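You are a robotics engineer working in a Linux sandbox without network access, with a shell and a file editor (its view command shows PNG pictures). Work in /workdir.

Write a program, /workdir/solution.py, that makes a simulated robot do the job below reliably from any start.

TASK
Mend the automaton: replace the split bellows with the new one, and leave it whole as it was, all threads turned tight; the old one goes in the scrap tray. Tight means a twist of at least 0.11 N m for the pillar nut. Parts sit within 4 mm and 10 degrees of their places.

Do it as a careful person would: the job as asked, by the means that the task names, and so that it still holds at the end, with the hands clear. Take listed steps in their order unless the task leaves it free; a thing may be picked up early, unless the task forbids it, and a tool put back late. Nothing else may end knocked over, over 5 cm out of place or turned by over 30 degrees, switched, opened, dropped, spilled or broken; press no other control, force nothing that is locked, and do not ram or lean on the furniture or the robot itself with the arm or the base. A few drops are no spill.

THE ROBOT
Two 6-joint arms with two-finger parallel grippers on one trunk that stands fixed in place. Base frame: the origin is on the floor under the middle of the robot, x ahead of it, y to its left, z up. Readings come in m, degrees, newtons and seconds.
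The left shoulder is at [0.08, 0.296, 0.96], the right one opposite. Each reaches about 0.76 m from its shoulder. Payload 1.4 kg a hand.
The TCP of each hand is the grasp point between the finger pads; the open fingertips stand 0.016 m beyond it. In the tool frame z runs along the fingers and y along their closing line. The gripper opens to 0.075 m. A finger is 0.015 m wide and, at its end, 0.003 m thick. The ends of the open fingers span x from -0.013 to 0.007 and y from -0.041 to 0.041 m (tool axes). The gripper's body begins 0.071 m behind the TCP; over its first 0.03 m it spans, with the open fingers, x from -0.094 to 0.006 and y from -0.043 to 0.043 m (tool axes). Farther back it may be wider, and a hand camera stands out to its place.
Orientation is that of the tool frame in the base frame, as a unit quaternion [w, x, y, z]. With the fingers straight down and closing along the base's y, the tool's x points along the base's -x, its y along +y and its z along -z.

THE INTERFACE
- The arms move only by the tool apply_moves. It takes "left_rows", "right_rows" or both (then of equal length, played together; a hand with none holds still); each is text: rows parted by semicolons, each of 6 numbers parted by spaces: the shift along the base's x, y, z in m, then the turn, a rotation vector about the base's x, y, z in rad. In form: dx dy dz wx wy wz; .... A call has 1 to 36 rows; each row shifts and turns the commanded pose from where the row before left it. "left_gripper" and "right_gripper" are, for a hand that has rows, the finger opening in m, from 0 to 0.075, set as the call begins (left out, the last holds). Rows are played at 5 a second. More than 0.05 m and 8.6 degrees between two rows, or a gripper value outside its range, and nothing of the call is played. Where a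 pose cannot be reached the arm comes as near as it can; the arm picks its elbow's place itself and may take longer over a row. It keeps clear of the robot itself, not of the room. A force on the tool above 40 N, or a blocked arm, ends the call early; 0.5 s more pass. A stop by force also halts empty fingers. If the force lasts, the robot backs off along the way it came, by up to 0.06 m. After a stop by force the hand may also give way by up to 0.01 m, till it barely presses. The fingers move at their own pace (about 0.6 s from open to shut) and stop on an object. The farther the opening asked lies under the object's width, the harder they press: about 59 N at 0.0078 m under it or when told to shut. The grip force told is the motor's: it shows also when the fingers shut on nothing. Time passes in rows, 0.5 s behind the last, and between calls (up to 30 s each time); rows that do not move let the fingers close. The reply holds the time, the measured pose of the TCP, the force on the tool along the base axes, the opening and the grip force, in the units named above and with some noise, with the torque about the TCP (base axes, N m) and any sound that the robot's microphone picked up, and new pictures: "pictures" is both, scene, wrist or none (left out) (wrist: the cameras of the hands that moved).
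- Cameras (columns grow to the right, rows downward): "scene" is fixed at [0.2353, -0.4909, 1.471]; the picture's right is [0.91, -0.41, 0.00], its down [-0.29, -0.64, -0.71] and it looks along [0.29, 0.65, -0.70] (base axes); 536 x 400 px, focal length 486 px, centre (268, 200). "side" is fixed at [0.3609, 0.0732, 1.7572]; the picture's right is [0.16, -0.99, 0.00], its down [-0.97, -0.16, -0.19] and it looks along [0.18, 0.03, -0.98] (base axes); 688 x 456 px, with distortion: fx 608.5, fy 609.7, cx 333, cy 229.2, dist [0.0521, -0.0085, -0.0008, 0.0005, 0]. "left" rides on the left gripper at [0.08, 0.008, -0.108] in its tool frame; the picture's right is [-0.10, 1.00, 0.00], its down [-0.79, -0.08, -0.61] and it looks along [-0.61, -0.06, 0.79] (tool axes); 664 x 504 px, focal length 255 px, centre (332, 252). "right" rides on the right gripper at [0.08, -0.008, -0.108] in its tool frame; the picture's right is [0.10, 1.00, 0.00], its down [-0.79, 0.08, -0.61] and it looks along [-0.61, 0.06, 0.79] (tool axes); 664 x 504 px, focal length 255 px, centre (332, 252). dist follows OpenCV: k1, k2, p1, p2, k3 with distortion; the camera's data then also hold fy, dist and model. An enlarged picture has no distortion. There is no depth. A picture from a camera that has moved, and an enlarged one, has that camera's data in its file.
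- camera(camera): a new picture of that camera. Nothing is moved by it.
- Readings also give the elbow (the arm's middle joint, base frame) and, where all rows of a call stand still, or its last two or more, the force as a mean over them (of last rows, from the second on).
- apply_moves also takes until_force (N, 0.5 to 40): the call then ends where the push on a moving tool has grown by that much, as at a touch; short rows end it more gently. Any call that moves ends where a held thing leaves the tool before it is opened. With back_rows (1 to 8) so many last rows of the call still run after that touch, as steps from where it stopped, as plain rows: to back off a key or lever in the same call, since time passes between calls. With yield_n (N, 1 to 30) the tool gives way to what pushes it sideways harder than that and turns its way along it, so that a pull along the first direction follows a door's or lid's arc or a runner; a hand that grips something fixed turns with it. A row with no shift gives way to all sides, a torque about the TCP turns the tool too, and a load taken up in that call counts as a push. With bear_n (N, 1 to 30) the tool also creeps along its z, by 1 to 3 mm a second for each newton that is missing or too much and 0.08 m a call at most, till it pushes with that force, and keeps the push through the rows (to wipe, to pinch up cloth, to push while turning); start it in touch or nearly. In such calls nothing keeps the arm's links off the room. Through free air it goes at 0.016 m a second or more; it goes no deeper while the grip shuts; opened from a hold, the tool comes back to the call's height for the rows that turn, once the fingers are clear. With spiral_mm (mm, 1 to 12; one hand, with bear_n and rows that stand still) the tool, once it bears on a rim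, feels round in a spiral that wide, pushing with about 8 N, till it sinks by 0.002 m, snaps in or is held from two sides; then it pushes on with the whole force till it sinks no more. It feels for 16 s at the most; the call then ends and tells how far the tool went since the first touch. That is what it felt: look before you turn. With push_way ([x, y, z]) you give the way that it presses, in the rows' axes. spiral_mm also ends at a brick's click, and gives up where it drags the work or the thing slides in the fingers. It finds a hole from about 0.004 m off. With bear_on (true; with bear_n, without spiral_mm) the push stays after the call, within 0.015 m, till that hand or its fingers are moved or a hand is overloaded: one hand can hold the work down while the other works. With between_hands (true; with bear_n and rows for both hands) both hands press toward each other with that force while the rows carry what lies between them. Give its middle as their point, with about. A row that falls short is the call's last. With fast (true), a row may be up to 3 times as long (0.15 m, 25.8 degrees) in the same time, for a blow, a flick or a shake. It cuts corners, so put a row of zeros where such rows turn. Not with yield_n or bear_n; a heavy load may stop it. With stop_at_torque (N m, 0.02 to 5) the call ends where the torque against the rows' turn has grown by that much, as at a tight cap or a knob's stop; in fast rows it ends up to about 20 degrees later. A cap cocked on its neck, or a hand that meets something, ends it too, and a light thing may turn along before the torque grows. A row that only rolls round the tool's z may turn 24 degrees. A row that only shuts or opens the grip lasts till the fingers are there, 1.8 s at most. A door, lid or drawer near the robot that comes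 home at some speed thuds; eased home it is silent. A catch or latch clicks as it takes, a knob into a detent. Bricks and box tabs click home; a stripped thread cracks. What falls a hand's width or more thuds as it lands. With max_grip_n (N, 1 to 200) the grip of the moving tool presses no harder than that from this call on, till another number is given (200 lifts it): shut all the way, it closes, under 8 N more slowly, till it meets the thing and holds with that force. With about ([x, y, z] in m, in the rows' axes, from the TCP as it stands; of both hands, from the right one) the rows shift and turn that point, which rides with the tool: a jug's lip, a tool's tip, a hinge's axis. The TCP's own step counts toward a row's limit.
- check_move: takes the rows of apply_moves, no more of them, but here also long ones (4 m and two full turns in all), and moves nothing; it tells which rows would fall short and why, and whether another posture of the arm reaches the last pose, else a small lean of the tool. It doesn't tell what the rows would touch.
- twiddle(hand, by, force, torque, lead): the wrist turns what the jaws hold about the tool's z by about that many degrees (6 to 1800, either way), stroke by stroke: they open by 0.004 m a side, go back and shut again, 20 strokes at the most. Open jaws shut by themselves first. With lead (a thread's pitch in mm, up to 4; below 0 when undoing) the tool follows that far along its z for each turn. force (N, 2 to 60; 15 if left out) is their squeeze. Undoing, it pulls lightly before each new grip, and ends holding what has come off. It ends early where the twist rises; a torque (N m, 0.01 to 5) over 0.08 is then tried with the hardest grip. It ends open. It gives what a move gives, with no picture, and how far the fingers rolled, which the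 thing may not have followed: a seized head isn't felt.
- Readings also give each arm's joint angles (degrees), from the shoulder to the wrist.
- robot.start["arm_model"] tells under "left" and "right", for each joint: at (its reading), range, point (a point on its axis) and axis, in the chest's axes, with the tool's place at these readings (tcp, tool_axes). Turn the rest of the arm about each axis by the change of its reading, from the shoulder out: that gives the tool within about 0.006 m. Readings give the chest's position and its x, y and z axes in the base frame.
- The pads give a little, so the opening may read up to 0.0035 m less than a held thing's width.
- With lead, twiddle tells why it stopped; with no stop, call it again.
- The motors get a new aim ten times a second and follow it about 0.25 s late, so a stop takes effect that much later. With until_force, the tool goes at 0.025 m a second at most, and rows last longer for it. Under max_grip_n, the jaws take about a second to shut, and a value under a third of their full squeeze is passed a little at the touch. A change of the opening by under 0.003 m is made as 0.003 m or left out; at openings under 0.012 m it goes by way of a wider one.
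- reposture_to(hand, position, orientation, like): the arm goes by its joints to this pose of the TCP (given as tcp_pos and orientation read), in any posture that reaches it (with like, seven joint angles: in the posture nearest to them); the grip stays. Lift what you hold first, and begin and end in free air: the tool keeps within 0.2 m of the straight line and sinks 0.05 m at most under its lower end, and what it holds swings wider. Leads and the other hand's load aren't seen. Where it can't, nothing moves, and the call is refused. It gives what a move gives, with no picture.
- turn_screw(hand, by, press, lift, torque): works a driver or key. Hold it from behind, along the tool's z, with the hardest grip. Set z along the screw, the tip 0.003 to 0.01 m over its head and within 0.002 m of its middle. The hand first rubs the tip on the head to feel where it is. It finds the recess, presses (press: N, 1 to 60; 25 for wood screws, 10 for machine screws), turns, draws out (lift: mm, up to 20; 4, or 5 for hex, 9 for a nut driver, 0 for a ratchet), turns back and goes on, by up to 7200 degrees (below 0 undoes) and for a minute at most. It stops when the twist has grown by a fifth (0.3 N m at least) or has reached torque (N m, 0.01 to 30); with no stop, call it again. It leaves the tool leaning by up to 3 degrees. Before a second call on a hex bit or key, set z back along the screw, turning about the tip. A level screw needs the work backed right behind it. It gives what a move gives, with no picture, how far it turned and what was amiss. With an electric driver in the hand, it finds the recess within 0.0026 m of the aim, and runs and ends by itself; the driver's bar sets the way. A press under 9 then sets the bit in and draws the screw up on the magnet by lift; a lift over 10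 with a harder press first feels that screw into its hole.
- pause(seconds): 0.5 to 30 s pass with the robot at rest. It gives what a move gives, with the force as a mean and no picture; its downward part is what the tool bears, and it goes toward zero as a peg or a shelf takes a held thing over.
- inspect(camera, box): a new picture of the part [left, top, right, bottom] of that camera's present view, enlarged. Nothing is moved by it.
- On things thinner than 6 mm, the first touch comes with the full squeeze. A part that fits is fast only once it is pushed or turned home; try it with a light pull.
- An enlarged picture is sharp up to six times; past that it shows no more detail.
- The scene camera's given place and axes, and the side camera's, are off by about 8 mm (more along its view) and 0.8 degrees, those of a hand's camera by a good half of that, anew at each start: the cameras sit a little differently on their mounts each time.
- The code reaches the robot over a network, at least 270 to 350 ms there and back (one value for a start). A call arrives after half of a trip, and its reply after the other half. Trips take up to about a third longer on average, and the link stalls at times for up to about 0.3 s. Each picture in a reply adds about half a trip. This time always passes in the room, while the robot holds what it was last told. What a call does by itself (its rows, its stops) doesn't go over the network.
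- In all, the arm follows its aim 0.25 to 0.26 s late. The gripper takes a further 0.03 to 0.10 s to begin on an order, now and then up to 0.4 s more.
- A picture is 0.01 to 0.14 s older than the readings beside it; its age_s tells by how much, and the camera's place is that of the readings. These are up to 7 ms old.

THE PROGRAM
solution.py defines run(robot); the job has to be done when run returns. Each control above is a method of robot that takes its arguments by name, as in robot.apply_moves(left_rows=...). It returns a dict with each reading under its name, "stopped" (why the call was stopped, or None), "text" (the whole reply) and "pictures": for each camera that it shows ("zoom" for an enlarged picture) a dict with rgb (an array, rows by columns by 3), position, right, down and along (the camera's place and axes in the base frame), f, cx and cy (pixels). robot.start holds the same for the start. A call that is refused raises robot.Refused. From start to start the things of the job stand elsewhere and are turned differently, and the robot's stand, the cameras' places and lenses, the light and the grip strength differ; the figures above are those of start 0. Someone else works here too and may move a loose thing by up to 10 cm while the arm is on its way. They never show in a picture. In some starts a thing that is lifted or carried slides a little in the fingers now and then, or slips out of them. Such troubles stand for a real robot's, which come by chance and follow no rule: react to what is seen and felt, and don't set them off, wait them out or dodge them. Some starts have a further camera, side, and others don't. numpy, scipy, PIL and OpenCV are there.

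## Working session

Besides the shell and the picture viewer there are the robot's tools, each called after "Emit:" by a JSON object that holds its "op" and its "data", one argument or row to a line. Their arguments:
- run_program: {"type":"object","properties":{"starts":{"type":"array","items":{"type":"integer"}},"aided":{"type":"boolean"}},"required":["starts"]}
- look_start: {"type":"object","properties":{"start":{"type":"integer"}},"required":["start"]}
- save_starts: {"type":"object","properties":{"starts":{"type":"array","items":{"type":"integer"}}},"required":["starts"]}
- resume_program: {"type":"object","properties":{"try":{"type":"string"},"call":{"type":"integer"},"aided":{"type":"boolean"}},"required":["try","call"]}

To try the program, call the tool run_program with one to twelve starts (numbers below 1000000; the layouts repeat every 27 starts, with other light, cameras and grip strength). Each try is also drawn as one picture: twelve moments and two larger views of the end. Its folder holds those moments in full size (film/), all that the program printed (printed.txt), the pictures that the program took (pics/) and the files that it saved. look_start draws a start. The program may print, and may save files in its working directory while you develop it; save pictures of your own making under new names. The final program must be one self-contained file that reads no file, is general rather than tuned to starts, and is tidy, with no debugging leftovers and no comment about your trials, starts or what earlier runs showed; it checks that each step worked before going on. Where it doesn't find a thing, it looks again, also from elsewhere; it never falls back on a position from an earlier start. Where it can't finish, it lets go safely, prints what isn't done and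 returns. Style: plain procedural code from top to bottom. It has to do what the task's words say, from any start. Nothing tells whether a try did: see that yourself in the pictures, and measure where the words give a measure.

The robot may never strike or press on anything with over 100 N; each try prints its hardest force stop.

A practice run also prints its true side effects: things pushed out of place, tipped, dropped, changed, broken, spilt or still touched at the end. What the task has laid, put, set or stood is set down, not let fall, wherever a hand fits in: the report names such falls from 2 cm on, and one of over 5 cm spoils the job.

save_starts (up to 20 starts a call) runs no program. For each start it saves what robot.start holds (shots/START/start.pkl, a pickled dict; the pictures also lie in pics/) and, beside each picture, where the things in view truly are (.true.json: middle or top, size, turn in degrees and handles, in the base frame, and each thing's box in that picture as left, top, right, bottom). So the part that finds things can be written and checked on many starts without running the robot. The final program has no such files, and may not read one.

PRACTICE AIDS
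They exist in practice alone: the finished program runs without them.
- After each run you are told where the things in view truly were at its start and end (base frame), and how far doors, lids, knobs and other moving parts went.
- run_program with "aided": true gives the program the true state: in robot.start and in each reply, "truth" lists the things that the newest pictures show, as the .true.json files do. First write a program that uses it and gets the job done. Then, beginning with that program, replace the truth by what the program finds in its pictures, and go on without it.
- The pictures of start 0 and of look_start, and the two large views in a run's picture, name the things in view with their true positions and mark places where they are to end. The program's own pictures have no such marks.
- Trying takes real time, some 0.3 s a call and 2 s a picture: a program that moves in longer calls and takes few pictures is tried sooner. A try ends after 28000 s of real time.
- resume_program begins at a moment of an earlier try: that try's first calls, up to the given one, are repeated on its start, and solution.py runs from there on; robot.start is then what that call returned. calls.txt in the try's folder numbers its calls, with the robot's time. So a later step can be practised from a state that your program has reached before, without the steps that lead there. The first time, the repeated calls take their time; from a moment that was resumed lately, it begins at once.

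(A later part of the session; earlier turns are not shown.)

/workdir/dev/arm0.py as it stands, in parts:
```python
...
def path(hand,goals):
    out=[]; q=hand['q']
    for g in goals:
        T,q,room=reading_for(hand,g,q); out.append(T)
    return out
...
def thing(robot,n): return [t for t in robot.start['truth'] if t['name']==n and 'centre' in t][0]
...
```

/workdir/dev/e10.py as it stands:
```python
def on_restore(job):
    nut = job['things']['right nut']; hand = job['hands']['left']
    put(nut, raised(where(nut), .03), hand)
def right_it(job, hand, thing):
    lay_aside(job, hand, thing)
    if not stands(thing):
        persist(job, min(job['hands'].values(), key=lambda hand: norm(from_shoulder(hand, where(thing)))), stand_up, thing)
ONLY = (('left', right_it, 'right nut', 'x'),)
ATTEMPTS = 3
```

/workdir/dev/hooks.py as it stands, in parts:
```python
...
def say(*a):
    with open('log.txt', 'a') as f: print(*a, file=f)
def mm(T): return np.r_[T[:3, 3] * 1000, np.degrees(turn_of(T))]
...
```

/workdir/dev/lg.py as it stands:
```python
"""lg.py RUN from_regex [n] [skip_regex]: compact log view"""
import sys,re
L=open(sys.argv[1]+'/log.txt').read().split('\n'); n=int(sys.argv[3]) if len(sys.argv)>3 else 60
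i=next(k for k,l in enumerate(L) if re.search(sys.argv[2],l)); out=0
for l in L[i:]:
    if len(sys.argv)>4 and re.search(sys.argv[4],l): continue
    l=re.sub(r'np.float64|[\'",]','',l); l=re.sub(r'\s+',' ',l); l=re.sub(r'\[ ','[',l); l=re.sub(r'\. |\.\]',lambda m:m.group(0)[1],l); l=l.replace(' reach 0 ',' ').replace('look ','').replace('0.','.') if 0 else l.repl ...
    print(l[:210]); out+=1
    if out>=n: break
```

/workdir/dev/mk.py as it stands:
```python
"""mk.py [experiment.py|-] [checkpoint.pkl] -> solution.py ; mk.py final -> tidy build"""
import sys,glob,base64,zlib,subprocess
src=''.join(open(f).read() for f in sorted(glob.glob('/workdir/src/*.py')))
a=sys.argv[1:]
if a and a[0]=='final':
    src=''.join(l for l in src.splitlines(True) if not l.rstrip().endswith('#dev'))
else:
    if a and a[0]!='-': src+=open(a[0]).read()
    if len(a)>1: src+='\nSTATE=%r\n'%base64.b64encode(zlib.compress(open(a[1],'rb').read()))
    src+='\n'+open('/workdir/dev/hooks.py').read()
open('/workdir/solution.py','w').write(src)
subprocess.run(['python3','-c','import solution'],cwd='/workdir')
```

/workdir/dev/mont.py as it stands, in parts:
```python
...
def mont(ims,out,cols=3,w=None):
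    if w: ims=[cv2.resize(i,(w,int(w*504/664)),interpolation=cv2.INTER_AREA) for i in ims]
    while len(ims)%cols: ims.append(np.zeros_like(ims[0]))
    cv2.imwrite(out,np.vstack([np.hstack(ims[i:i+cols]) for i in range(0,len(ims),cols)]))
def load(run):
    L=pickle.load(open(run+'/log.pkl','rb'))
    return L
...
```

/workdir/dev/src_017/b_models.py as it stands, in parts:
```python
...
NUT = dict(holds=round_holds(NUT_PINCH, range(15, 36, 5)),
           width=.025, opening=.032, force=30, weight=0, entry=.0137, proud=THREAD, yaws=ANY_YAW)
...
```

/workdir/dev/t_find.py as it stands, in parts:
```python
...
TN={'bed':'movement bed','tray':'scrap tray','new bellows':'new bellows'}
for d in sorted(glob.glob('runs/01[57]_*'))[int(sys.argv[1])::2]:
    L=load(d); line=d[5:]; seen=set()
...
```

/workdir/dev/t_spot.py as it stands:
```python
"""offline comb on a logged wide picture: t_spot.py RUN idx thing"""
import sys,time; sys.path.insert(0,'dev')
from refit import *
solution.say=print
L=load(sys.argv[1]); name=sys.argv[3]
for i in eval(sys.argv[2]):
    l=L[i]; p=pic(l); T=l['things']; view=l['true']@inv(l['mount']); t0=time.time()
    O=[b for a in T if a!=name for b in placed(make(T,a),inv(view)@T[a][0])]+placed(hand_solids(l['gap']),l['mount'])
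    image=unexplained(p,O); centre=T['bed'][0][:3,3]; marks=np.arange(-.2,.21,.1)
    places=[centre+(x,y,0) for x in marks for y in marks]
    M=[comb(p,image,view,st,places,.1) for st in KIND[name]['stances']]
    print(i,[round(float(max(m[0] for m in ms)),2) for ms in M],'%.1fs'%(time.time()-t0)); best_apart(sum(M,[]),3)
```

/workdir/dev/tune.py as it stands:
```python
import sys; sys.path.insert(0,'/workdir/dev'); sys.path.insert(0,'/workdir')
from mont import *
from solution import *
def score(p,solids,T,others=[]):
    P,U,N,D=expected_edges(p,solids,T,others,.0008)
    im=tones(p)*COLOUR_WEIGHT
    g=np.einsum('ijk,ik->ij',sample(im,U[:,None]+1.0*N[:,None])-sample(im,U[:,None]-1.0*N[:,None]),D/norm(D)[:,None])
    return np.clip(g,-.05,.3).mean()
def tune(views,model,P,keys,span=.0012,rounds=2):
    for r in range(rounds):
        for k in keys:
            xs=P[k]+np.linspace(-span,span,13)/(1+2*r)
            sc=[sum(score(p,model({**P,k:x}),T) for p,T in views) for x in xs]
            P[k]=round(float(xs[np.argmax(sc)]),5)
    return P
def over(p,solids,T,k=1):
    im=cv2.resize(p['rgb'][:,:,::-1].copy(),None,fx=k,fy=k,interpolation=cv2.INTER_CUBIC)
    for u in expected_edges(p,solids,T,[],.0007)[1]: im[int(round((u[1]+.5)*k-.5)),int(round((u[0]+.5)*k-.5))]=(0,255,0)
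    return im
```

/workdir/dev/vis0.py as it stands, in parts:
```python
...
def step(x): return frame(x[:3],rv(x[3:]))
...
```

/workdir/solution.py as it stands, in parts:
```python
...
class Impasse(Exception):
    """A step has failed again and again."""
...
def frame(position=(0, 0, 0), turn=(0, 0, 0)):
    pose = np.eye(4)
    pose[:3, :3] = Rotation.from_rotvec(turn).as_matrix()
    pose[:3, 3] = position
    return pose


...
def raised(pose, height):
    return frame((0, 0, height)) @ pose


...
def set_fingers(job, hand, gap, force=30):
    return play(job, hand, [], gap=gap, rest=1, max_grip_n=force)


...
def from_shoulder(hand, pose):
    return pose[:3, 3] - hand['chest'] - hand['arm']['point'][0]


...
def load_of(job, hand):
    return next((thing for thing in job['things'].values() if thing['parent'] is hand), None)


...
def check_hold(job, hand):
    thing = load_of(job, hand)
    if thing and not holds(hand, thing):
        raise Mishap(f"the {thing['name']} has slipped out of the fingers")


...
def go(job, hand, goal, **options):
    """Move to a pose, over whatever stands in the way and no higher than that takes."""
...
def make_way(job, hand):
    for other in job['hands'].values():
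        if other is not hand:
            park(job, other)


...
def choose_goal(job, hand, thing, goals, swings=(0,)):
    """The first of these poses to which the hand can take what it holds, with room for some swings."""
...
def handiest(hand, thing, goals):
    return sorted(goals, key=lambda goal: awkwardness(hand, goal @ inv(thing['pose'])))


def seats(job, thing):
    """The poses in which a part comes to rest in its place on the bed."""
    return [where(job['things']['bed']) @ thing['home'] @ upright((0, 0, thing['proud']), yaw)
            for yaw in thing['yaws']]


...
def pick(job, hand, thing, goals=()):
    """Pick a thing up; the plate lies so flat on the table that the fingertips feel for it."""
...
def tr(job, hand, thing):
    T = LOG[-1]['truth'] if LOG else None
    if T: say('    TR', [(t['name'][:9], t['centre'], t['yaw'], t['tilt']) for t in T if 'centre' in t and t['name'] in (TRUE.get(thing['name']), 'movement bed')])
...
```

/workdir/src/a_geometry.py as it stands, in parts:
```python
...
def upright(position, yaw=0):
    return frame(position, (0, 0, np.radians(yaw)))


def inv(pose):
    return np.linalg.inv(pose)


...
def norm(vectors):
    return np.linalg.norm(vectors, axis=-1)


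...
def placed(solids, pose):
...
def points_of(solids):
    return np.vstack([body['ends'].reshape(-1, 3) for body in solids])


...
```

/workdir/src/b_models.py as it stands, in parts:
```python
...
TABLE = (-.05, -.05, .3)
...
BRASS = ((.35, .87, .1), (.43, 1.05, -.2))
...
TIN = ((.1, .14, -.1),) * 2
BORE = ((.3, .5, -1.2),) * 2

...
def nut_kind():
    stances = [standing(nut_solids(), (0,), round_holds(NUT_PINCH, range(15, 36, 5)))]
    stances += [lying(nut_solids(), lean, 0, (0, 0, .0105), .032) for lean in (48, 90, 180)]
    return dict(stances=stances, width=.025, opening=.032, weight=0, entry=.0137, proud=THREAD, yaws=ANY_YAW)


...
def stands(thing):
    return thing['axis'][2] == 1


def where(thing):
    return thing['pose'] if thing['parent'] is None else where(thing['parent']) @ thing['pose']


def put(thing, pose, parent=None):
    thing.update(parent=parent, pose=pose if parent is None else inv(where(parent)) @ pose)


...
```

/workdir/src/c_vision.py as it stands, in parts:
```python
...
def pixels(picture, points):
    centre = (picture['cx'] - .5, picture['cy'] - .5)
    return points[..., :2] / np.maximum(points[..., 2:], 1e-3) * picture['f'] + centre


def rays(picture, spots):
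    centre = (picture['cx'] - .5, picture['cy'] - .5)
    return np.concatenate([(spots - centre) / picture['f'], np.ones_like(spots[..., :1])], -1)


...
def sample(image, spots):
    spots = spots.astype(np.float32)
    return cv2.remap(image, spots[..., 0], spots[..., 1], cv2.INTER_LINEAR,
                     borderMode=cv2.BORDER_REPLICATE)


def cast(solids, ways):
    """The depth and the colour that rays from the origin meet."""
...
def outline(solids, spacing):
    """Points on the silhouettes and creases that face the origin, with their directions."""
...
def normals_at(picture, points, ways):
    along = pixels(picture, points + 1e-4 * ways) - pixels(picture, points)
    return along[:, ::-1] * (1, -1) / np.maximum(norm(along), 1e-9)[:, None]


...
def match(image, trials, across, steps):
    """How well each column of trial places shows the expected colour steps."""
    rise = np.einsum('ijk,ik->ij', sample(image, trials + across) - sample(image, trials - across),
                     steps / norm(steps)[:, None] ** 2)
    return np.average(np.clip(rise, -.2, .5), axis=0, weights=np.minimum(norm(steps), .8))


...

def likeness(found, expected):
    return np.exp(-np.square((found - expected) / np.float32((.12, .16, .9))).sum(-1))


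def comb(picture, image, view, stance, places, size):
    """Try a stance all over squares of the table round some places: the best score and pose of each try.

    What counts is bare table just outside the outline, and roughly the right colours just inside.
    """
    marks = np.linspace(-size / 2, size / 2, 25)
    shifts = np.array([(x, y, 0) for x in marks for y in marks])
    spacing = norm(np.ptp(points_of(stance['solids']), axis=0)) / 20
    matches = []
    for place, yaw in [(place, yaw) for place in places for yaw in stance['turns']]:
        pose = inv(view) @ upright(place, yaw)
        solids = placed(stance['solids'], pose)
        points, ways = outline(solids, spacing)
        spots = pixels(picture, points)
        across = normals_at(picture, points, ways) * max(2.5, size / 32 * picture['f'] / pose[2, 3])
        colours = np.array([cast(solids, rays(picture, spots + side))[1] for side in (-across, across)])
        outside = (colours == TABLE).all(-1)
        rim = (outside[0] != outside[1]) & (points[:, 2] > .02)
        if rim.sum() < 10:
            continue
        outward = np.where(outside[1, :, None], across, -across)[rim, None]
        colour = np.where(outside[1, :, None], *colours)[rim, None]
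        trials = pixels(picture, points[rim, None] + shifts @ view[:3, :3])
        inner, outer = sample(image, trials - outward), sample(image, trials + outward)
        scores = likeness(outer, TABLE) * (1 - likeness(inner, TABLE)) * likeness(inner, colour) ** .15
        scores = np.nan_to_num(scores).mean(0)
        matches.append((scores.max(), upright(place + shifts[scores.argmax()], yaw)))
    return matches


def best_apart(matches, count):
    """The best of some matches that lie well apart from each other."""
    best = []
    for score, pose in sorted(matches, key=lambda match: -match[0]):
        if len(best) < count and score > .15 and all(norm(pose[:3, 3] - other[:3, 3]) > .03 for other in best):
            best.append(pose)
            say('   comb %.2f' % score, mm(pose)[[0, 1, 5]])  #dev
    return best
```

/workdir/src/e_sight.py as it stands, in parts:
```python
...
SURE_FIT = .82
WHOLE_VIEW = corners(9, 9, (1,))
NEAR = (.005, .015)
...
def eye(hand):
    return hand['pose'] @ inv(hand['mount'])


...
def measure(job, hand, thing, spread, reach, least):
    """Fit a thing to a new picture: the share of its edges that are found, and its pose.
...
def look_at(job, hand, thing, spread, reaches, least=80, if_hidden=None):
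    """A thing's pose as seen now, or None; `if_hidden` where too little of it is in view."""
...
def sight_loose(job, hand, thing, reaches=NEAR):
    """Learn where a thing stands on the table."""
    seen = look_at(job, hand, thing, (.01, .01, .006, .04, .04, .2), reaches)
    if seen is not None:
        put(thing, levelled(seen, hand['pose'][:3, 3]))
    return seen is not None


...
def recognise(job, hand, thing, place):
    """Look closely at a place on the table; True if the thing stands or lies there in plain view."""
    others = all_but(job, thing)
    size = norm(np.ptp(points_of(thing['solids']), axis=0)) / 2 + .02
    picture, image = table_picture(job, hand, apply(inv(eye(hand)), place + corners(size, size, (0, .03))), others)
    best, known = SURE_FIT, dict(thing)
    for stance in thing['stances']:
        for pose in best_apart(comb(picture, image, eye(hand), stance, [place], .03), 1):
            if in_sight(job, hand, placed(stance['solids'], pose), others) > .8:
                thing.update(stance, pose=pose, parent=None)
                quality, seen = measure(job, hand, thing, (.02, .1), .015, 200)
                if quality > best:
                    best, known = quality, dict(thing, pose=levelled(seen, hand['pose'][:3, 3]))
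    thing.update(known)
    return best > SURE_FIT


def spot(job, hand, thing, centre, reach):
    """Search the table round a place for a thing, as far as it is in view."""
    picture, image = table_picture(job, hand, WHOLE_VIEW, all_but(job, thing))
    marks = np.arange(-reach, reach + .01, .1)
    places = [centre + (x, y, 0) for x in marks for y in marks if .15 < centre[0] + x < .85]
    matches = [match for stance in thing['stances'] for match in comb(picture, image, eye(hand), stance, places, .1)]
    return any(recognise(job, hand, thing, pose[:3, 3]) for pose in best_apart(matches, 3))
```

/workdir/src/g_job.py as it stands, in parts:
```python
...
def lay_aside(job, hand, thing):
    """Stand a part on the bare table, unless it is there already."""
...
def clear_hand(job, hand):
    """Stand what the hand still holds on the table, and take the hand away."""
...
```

```bash
cd /workdir && python3 - <<'EOF'
s=open('src/c_vision.py').read()
a=s.index('def likeness('); b=s.index('def best_apart')
s=s[:a]+'''def likeness(found, expected):
    """How well colours agree; the strong ones vary the most with the light."""
    slack = np.maximum(.6 * np.subtract(expected, TABLE), (.12, .16, .9)).astype(np.float32)
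    return np.exp(-np.square((found - np.float32(expected)) / slack).sum(-1))


def comb(picture, image, view, stance, places, size):
    """Try a stance all over squares of the table round some places: the best score and pose of each try."""
    marks = np.linspace(-size / 2, size / 2, 25)
    shifts = np.array([(x, y, 0) for x in marks for y in marks])
    spacing = norm(np.ptp(points_of(stance['solids']), axis=0)) / 20
    matches = []
    for place, yaw in [(place, yaw) for place in places for yaw in stance['turns']]:
        pose = inv(view) @ upright(place, yaw)
        solids = placed(stance['solids'], pose)
        points, ways = outline(solids, spacing)
        spots = pixels(picture, points)
        across = normals_at(picture, points, ways) * max(OFFS, size / 32 * picture['f'] / pose[2, 3])
        colours = np.array([cast(solids, rays(picture, spots + side))[1] for side in (-across, across)])
        edge = np.nan_to_num(norm(colours[0] - colours[1])) > .3
        if edge.sum() < 10 or points[:, 2].min() < .02:
            continue
        trials = pixels(picture, points[edge, None] + shifts @ view[:3, :3])
        scores = (likeness(sample(image, trials - across[edge, None]), colours[0, edge, None])
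                  * likeness(sample(image, trials + across[edge, None]), colours[1, edge, None]))
        scores = np.nan_to_num(scores).mean(0)
        matches.append((scores.max(), upright(place + shifts[scores.argmax()], yaw)))
    return matches


OFFS = 3
'''+s[b:]
s=s.replace("score > .15","score > .05")
open('src/c_vision.py','w').write(s)
EOF
python3 dev/mk.py dev/e10.py runs/017_start16/ck_2.pkl; python3 dev/t_spot.py runs/017_start16 "[92,94,98]" "right nut"
export OMP_NUM_THREADS=1; sed -i "s/runs\/01\[57\]_\*/runs\/017_*/" dev/t_find.py; python3 dev/t_find.py 0 & python3 dev/t_find.py 1; wait
```

```text
92 [0.24, 0.23, 0.23, 0.21] 7.9s
   comb 0.24 [359.31 -47.45   0.  ]
   comb 0.15 [471.81 240.05  60.  ]
   comb 0.14 [434.31 260.88 -30.  ]
94 [0.13, 0.14, 0.14, 0.1] 7.9s
   comb 0.14 [471.81 240.05  60.  ]
   comb 0.14 [588.48 181.72  15.  ]
   comb 0.13 [730.14   6.72   0.  ]
98 [0.11, 0.2, 0.12, 0.12] 7.5s
   comb 0.20 [584.31 190.05  15.  ]
   comb 0.12 [725.98  -5.78   0.  ]
   comb 0.11 [688.48   2.55 150.  ]
017_start0 | bed 3s 0.35(23) 0.12(64) 0.10(25) | new  19s 0.36(15) 0.25(155) 0.24(143)
017_start12 | bed 3s 0.33(31) 0.08(28) 0.07(110) | new  19s 0.53(16) 0.25(174) 0.17(238) | tray 6s 0.46(20) 0.21(50) 0.19(67)
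017_start14 | bed 3s 0.31(7) 0.11(42) 0.07(118) | new  20s 0.41(6) 0.21(221) 0.18(194) | tray 6s 0.43(12) 0.29(250) 0.21(280)
017_start16 | bed 4s 0.24(7) 0.11(40) 0.09(35) | new  20s 0.56(2) 0.24(189) 0.22(174)
017_start2 | bed 3s 0.28(13) 0.12(43) 0.11(60) | new  20s 0.55(11) 0.23(331) 0.22(118) | tray 6s 0.42(21) 0.37(174) 0.23(234)
017_start5 | bed 3s 0.28(20) 0.09(19) 0.08(60) | new  20s 0.27(147) 0.26(8) 0.21(433) | tray 6s 0.44(10) 0.22(21) 0.20(40)
017_start7 | bed 3s 0.40(8) 0.07(173) 0.07(93) | new  20s 0.54(1) 0.21(87) 0.19(58) | tray 6s 0.39(1) 0.32(295) 0.26(32)
017_start9 | bed 3s 0.32(14) 0.10(45) 0.09(60) | new  20s 0.54(12) 0.23(222) 0.21(473) | tray 6s 0.28(11) 0.26(310) 0.21(327)
```

```bash
cd /workdir && python3 - <<'EOF'
s=open('src/c_vision.py').read()
s=s.replace("OFFS = 3\n","").replace("max(OFFS,","max(3,")
a=s.index('def best_apart')
s=s[:a].rstrip()+'\n\n\n'
s=s.replace('''    """Try a stance all over squares of the table round some places: the best score and pose of each try."""
''','''    """The poses, in squares of the table round some places, at which a stance's colours match best."""
''').replace("    return matches\n",'''    best = []
    for score, pose in sorted(matches, key=lambda match: -match[0]):
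        if score > .1 and all(norm(pose[:3, 3] - other[:3, 3]) > .03 for other in best):
            best.append(pose)
            if len(best) < 4: say('   comb %.2f' % score, stance['axis'].round(1), mm(pose)[[0, 1, 5]].round())  #dev
    return best
''')
open('src/c_vision.py','w').write(s)
s=open('src/e_sight.py').read()
s=s.replace("best_apart(comb(picture, image, eye(hand), stance, [place], .03), 1)","comb(picture, image, eye(hand), stance, [place], .03)[:1]")
a=s.index("    matches = [match for stance")
s=s[:a]+'''    tried = []
    for stance in thing['stances']:
        for pose in comb(picture, image, eye(hand), stance, places, .1)[:3]:
            if all(norm(pose[:3, 3] - place) > .02 for place in tried):
                if recognise(job, hand, thing, pose[:3, 3]):
                    return True
                tried.append(pose[:3, 3])
    return False


'''
open('src/e_sight.py','w').write(s)
EOF
python3 dev/mk.py dev/e10.py runs/017_start16/ck_2.pkl; sed -n 338,343p runs/017_start16/calls.txt | cut -c1-200
```

```text
338 675.4 s apply_moves
339 677.4 s apply_moves
340 679.3 s apply_moves
341 681.6 s apply_moves
342 683.4 s apply_moves
343 685.4 s apply_moves
```

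Emit:
{"op": "resume_program", "data": {
  "try": "017_start16",
  "call": 341,
  "aided": true
}}

```text
start 16: the program crashed; ended at 856 s after 110 calls; force stops 0; side effects: none; picture: runs/018_start16/film.png
truly, at the start (base frame, m): great wheel middle [0.488, 0.07, 0.772], turned -90.0 degrees; song pinion middle [0.469, 0.038, 0.774], turned -90.0 degrees; new bellows middle [0.554, 0.184, 0.765], turned 12.0 degrees; top plate middle [0.48, 0.04, 0.809], turned -90.0 degrees; pillar nut middle [0.48, 0.102, 0.811], turned -90.0 degrees; pillar nut middle [0.48, -0.022, 0.811], turned -90.0 degrees; clockwork finch middle [0.481, 0.052, 0.837], turned -90.0 degrees; split bellows middle [0.48, 0.004, 0.789], turned -90.0 degrees; scrap top [0.374, -0.266, 0.744], turned -129.0 degrees; scrap tray middle [0.374, -0.266, 0.751], turned -129.0 degrees; movement bed middle [0.48, 0.04, 0.779], turned -90.0 degrees; finch rest middle [0.472, 0.285, 0.749], turned -117.0 degrees
truly, at the end (base frame, m): great wheel middle [0.486, 0.069, 0.772], turned -90.0 degrees; song pinion middle [0.468, 0.038, 0.774], turned -90.0 degrees; new bellows middle [0.554, 0.184, 0.765], turned 12.0 degrees; top plate middle [0.479, 0.04, 0.809], turned -90.0 degrees; pillar nut middle [0.391, 0.167, 0.747], turned 172.0 degrees; pillar nut middle [0.342, 0.034, 0.747], turned 118.0 degrees; clockwork finch middle [0.48, 0.052, 0.837], turned -90.0 degrees; split bellows middle [0.478, 0.004, 0.789], turned -90.0 degrees; scrap top [0.374, -0.266, 0.744], turned -129.0 degrees; movement bed middle [0.478, 0.04, 0.779], turned -90.0 degrees; finch rest middle [0.472, 0.285, 0.749], turned -117.0 degrees; scrap tray middle [0.374, -0.266, 0.751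], turned -129.0 degrees
Trying again: the right nut has slipped out of the fingers.
The bellows is changed and both nuts are tight.
Traceback (most recent call last):
  File "solution.py", line 1719, in run
    try: _run(Counter(robot))
         ~~~~^^^^^^^^^^^^^^^^
  File "solution.py", line 1637, in run
    clear_hand(job, hand)
    ~~~~~~~~~~^^^^^^^^^^^
  File "solution.py", line 1607, in clear_hand
    if hand['gap'] < NUT['width'] + .004:
                     ^^^
NameError: name 'NUT' is not defined
```

```bash
cd /workdir && python3 dev/lg.py runs/018_start16 "MISHAP" 130 "^ (sink|lift)|go height"; python3 -m pyflakes solution.py 2>/dev/null | head
```

```text
MISHAP the right nut has slipped out of the fingers
===== right_it right nut 687.1
 #0 l bed q 0.86 reach 0.012 [0.4 -0.2 0.1 0.1 0.3 -0.1]
 #1 l bed q 0.97 reach 0.012 [2.4 2.4 4.2 -0.3 0.7 -0.1]
 comb 0.37 [0 0 1] [357 -48 0]
 comb 0.39 [0 0 1] [361 -50 0]
 #4 l right nut q 0.86 reach 0.015 [-3.3 0.5 -0.5 0.3 2.1 -1 ]
 comb 0.34 [0.7 0 0.7] [356 -50 120]
 #5 l right nut q 0.83 reach 0.015 [2.8 0.8 -4.2 2.8 1.3 0.6]
 comb 0.36 [1 0 0] [360 -51 150]
 #6 l right nut q 0.61 reach 0.015 [0.1 -0.1 -0.3 1 -2.2 -2 ]
 comb 0.44 [0 0 -1] [362 -50 0]
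 #7 l right nut q 0.99 reach 0.015 [-3.2 0.2 3.5 -0.2 -0.5 -0.8]
FOUND right nut [357.22 -49.27 742.18 -0 -0 -0.78] [0 0 -1]
 TR [(pillar nu [0.391 0.167 0.747] 172.0 0) (pillar nu [0.359 -0.051 0.747] -115.0 180) (movement [0.478 0.04 0.779] -90.0 0)]
===== stand_up right nut 681.6
HOLD right nut yaw 44 tilt 40 ease 1
 #8 r bed q 0.95 reach 0.012 [-0.1 -4.1 0.9 -1.1 -1.2 1.7]
 #9 r right nut q 0.99 reach 0.012 [1.8 -2.3 -0.2 0.2 0.4 -2.8]
 #10 r right nut q 0.93 reach 0.005 [-0.4 1.3 -0.7 0.5 -0.5 1.5]
 #11 r right nut q 0.87 reach 0.005 [0.5 -1 -0.5 -0.9 1.4 6.8]
 round t 729.6 pinch [-120.9 -91.2 11.6] yaw 50 lag [1 -0.3 -0.5] F [1.0 0.7 0.5] Tz -0.05 gap 0.0325 thing [-120.7 -91.3 1.4 -0 0 4.5] 
 closed t 730.9 pinch [-120.7 -91.6 11.6] yaw 49 lag [0.8 0.1 -0.5] F [-0.6 0.6 0.2] Tz -0.02 gap 0.0222 thing [-120.7 -91.3 1.4 -0 0 4.5] 
TURN to tilt -35 lean 105
SPOT [-126.73 -32.45 12.14 -82.79 -3.03 79.24]
 #12 r bed q 0.88 reach 0.012 [2.7 -0.6 -6.6 0.6 -0 -0.5]
 #14 r right nut q 0.85 reach 0.002 [-0 -0 -1.5 0.1 0.2 -0.4]
 TR [(pillar nu [0.391 0.167 0.747] 172.0 0) (pillar nu [0.348 0.011 0.786] 16.0 106) (movement [0.478 0.04 0.779] -90.0 0)]
 open t 767.0 pinch [-133.3 -26.1 14.8] yaw 140 lag [0.4 0.5 -1.5] F [0.3 0.2 0.4] Tz -0.02 gap 0.0321 thing [-125.3 -33 10.5 -83.6 -3.8 79.1] 
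 #15 r bed q 0.98 reach 0.012 [2.8 2.3 4.3 -0.7 0.5 -0.1]
 comb 0.31 [0 0 1] [350 14 0]
 comb 0.19 [0 0 1] [471 243 0]
 comb 0.19 [0 0 1] [350 12 0]
 #18 r right nut q 0.53 reach 0.015 [2.9 -0.2 -4.7 -1.6 0.4 0.1]
 comb 0.33 [0.7 0 0.7] [349 12 -60]
 #19 r right nut q 0.85 reach 0.015 [-2.1 0.1 3.5 -1.7 -3.4 -2.2]
 comb 0.35 [1 0 0] [346 15 -45]
 #20 r right nut q 0.90 reach 0.015 [-1.7 0.1 1 0.9 1.7 5.2]
 comb 0.29 [0 0 -1] [354 12 0]
 #21 r right nut q 0.53 reach 0.015 [-1 -0 1.1 -2.2 0.8 0.3]
FOUND right nut [351.46 11.72 744.87 0 0 -39.84] [1 0 0]
 TR [(pillar nu [0.391 0.167 0.747] 172.0 0) (pillar nu [0.346 0.013 0.752] 50.0 90) (movement [0.478 0.04 0.779] -90.0 0)]
HOLD right nut yaw 140 tilt 30 ease 1
 #22 r bed q 0.99 reach 0.012 [-1.2 1 -1.5 0.7 0.2 0.3]
 #23 r right nut q 0.82 reach 0.012 [-3.5 2.3 -6.1 0.6 -1.5 -0.1]
 #24 r right nut q 0.78 reach 0.005 [1.7 2.2 -0 2.2 0.8 -1.9]
 #25 r right nut q 0.76 reach 0.005 [-0.3 0.1 -0.2 -1.3 -0.2 1.8]
 round t 805.3 pinch [-130.4 -28.2 11.4] yaw 140 lag [0.4 0.7 -1.7] F [-0.1 0.1 -0.9] Tz -0.01 gap 0.0316 thing [-133.2 -25.9 -0.8 0 -0 -40.2] 
 closed t 806.6 pinch [-130.9 -27.6 11.4] yaw 140 lag [0.9 0.1 -1.7] F [-0.4 -0.9 0.5] Tz 0.0 gap 0.0224 thing [-133.2 -25.9 -0.8 0 -0 -40.2] 
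TURN to tilt -35 lean 25
SPOT [-122.48 -16.19 4.25 -23.2 -62.02 -36.4 ]
 #26 r bed q 0.92 reach 0.012 [0.6 0.6 -0.2 -0.3 0.4 -0.4]
 #28 r right nut q 1.00 reach 0.002 [-0.4 0.4 -1.7 0.5 0.4 -0.1]
 TR [(pillar nu [0.391 0.167 0.747] 172.0 0) (pillar nu [0.347 0.031 0.789] 115.0 26) (movement [0.478 0.04 0.779] -90.0 0)]
 open t 840.8 pinch [-130.7 -12.6 12.2] yaw 140 lag [1.2 2 -0.1] F [0.7 1.5 -1.0] Tz -0.03 gap 0.0322 thing [-122.6 -17.3 4.5 -22.8 -63.1 -36 ] 
 #29 r bed q 0.97 reach 0.012 [0.7 -0.2 0.7 -0.1 0.3 0.1]
 comb 0.47 [0 0 1] [348 34 0]
 comb 0.19 [0 0 1] [473 242 0]
 comb 0.35 [0 0 1] [346 35 0]
 #32 r right nut q 0.99 reach 0.015 [-6 -0.9 6.7 -0.4 2.4 1.1]
 comb 0.32 [0.7 0 0.7] [344 35 -120]
 #33 r right nut q 0.84 reach 0.015 [-2.3 -1.4 3.9 -3.1 -1.2 -3.4]
 comb 0.36 [1 0 0] [348 37 -150]
 #34 r right nut q 0.62 reach 0.015 [-7.9 -0.1 10.2 1.1 2.2 -1.9]
 comb 0.40 [0 0 -1] [350 35 0]
 #35 r right nut q 0.81 reach 0.015 [-9.5 -0.8 12.4 -0.4 2.2 0.9]
FOUND right nut [349.8 35.96 747.68 -0 0 1.15] [0 0 1]
 TR [(pillar nu [0.391 0.167 0.747] 172.0 0) (pillar nu [0.342 0.034 0.747] 118.0 0) (movement [0.478 0.04 0.779] -90.0 0)]
Traceback (most recent call last):
NameError: name NUT is not defined

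END wall 153
```

```bash
cd /workdir && python3 - <<'EOF'
import sys; sys.path.insert(0,'/workdir/dev')
from refit import *
L=load('runs/018_start16')
mont([marks(L[i],i) for i in (4,7,11,14,19,20,23,24,25)],'dev/out.png',3,500)
EOF
```

```text
(no output)
```

View /workdir/dev/out.png

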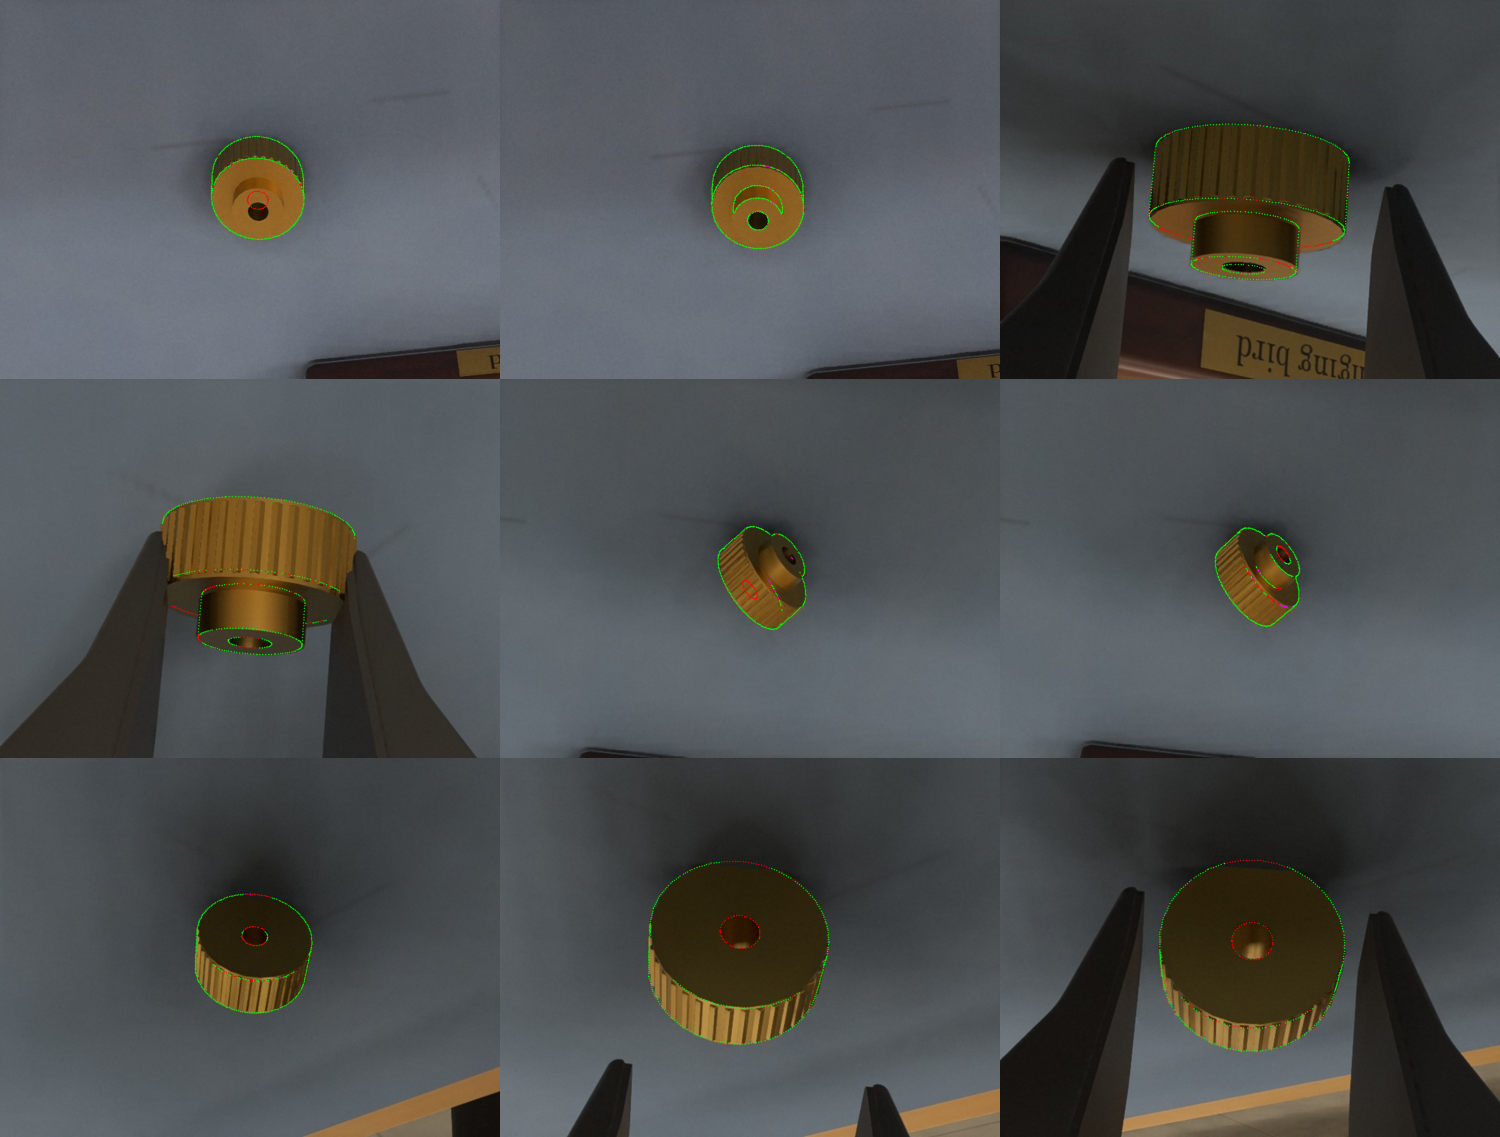

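```bash
cd /workdir && python3 - <<'EOF'
def sub(path, old, new):
    s=open(path).read()
    assert s.count(old)==1, (path, old[:60], s.count(old))
    open(path,'w').write(s.replace(old,new))
sub('src/b_models.py',"BORE = ((.3, .5, -1.2),) * 2","BORE = ((.3, .5, -1.2), BRASS[1])")
sub('src/b_models.py',"for lean in (48, 90, 180)","for lean in (45, 90, 180)")
sub('src/g_job.py',"""        if hand['gap'] < NUT['width'] + .004:
            set_fingers(job, hand, NUT['opening'])
""","""        if hand['gap'] < .03:
            set_fingers(job, hand, .035)
""")
sub('src/e_sight.py',"quality, seen = measure(job, hand, thing, (.02, .1), .015, 200)","quality, seen = measure(job, hand, thing, ON_TABLE if hand['marks'] else (.02, .1), .015, 200)")
sub('src/e_sight.py',"seen = look_at(job, hand, thing, (.01, .01, .006, .04, .04, .2), reaches)","seen = look_at(job, hand, thing, ON_TABLE, reaches)")
sub('src/e_sight.py',"WHOLE_VIEW =","ON_TABLE = (.01, .01, .006, .04, .04, .2)\nWHOLE_VIEW =")
EOF
cat > dev/undef.py <<'EOF'
"""names that solution.py uses but does not define, and ones it defines but does not use"""
import ast,builtins,symtable
src=open('/workdir/solution.py').read(); top=symtable.symtable(src,'s','exec')
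have={s.get_name() for s in top.get_symbols() if s.is_assigned() or s.is_imported() or s.is_namespace()}
used=set()
def walk(t):
    for s in t.get_symbols():
        if s.is_referenced() and (s.is_global() or t is top): used.add(s.get_name())
    for c in t.get_children(): walk(c)
walk(top)
print('undefined',used-have-set(dir(builtins)),'unused',have-used-{'run'})
EOF
python3 dev/mk.py final; python3 dev/undef.py
cat > dev/e11.py <<'EOF'
# fake drops: the fingers open at a random point early in a carry
RNG = None
_carry = carry
def carry(job, hand, *goals, **options):
    global RNG
    thing = load_of(job, hand)
    if thing and len(goals) > 5 and job.get('armed', {}).get(thing['name'], 0) > 0 and job['tag'] != 'stand_up':
        RNG = RNG or np.random.default_rng(int(abs(job['robot'].start['left_tcp_pos'][0]) * 1e4))
        job['armed'][thing['name']] -= 1
        k = int(RNG.integers(0, 6))
        if k: _carry(job, hand, *goals[:k], **dict(options, rest=0))
        say('FAKE DROP', thing['name'], k, mm(inv(where(job['things']['bed'])) @ where(thing)).round())
        set_fingers(job, hand, thing['opening'])
        check_hold(job, hand)
    return _carry(job, hand, *goals, **options)
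def drops(count):
    def drop(job, hand, thing):
        job.setdefault('armed', {}).setdefault(thing['name'], count)
        lay_aside(job, hand, thing)
        if not stands(thing):
            persist(job, min(job['hands'].values(), key=lambda hand: norm(from_shoulder(hand, where(thing)))), stand_up, thing)
            make_way(job, hand); job['tag'] = 'drop'
        if job['armed'][thing['name']]:
            n = job['armed'].pop(thing['name'])
            try:
                pick(job, hand, thing, seats(job, thing))
                goal = choose_goal(job, hand, thing, handiest(hand, thing, seats(job, thing)))
                go(job, hand, raised(goal, thing['entry'] - thing['proud'] + .018) @ inv(thing['pose']))
            finally: job['armed'][thing['name']] = n
            lay_aside(job, hand, thing)
    return drop
def armed(step):
    def once(job, hand, thing):
        job.setdefault('armed', {}).setdefault(thing['name'], 1); step(job, hand, thing)
    return once
_persist = persist
def persist(job, hand, step, thing):
    try: _persist(job, hand, step, thing)
    except Impasse as e:
        if step is stand_up: raise
        say('LOST', thing['name'], e); job['armed'][thing['name']] = 0
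        if thing['parent'] is not hand: put(thing, frame((2, 2, 0)))
        clear_hand(job, hand)
_find = find
def find(job, hand, thing, centre):
    try: _find(job, hand, thing, centre)
    except Mishap as e: tr(job, hand, thing); raise Impasse(e)
STEPS = (('left', drops(3), 'left nut', 'a'), ('left', drops(3), 'right nut', 'b'), ('left', armed(lay_aside), 'plate', 'c'),
         ('right', armed(scrap), 'old bellows', 'd'), ('left', armed(put_in), 'new bellows', 'e'))
ATTEMPTS = 8
EOF
python3 dev/mk.py dev/e11.py; python3 dev/undef.py; sed -n '/^def look_again/,/^def lay_down/p' src/g_job.py
```

```text
undefined set() unused set()
undefined {'T0', 'on_restore', 'STATE'} unused {'true_thing'}
def look_again(job, hand, thing):
    """After a mishap: lift the hand clear and find out where the bed and the thing are."""
    bed = job['things']['bed']
    table = where(bed)[2, 3]
    below = upright(np.r_[where(thing)[:2, 3], table], yaw_of(where(thing)))
    if thing['parent'] is hand and not holds(hand, thing):
        put(thing, below)
    held = thing['parent'] is hand
    if not held:
        set_fingers(job, hand, thing['opening'])
    draw_back(job, hand, np.clip(table + .15 - hand['pose'][2, 3], 0, .03 if held else .1))
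    if not sight_bed(job, hand, FAR):
        find(job, hand, bed, where(bed)[:3, 3])
    if held:
        return
    if thing['parent'] is bed or (stands(thing) and norm(below[:2, 3] - seats(job, thing)[0][:2, 3]) < .03):
        put(thing, where(thing) if thing['parent'] is bed else seats(job, thing)[0], bed)
        seen = sight_seated(job, hand, thing)
        if seen is not None:
            return put(thing, seen, bed)
    put(thing, below)
    find(job, hand, thing, below[:3, 3])


def lay_down(job, hand, thing, near, poses, swings=(0,)):
```

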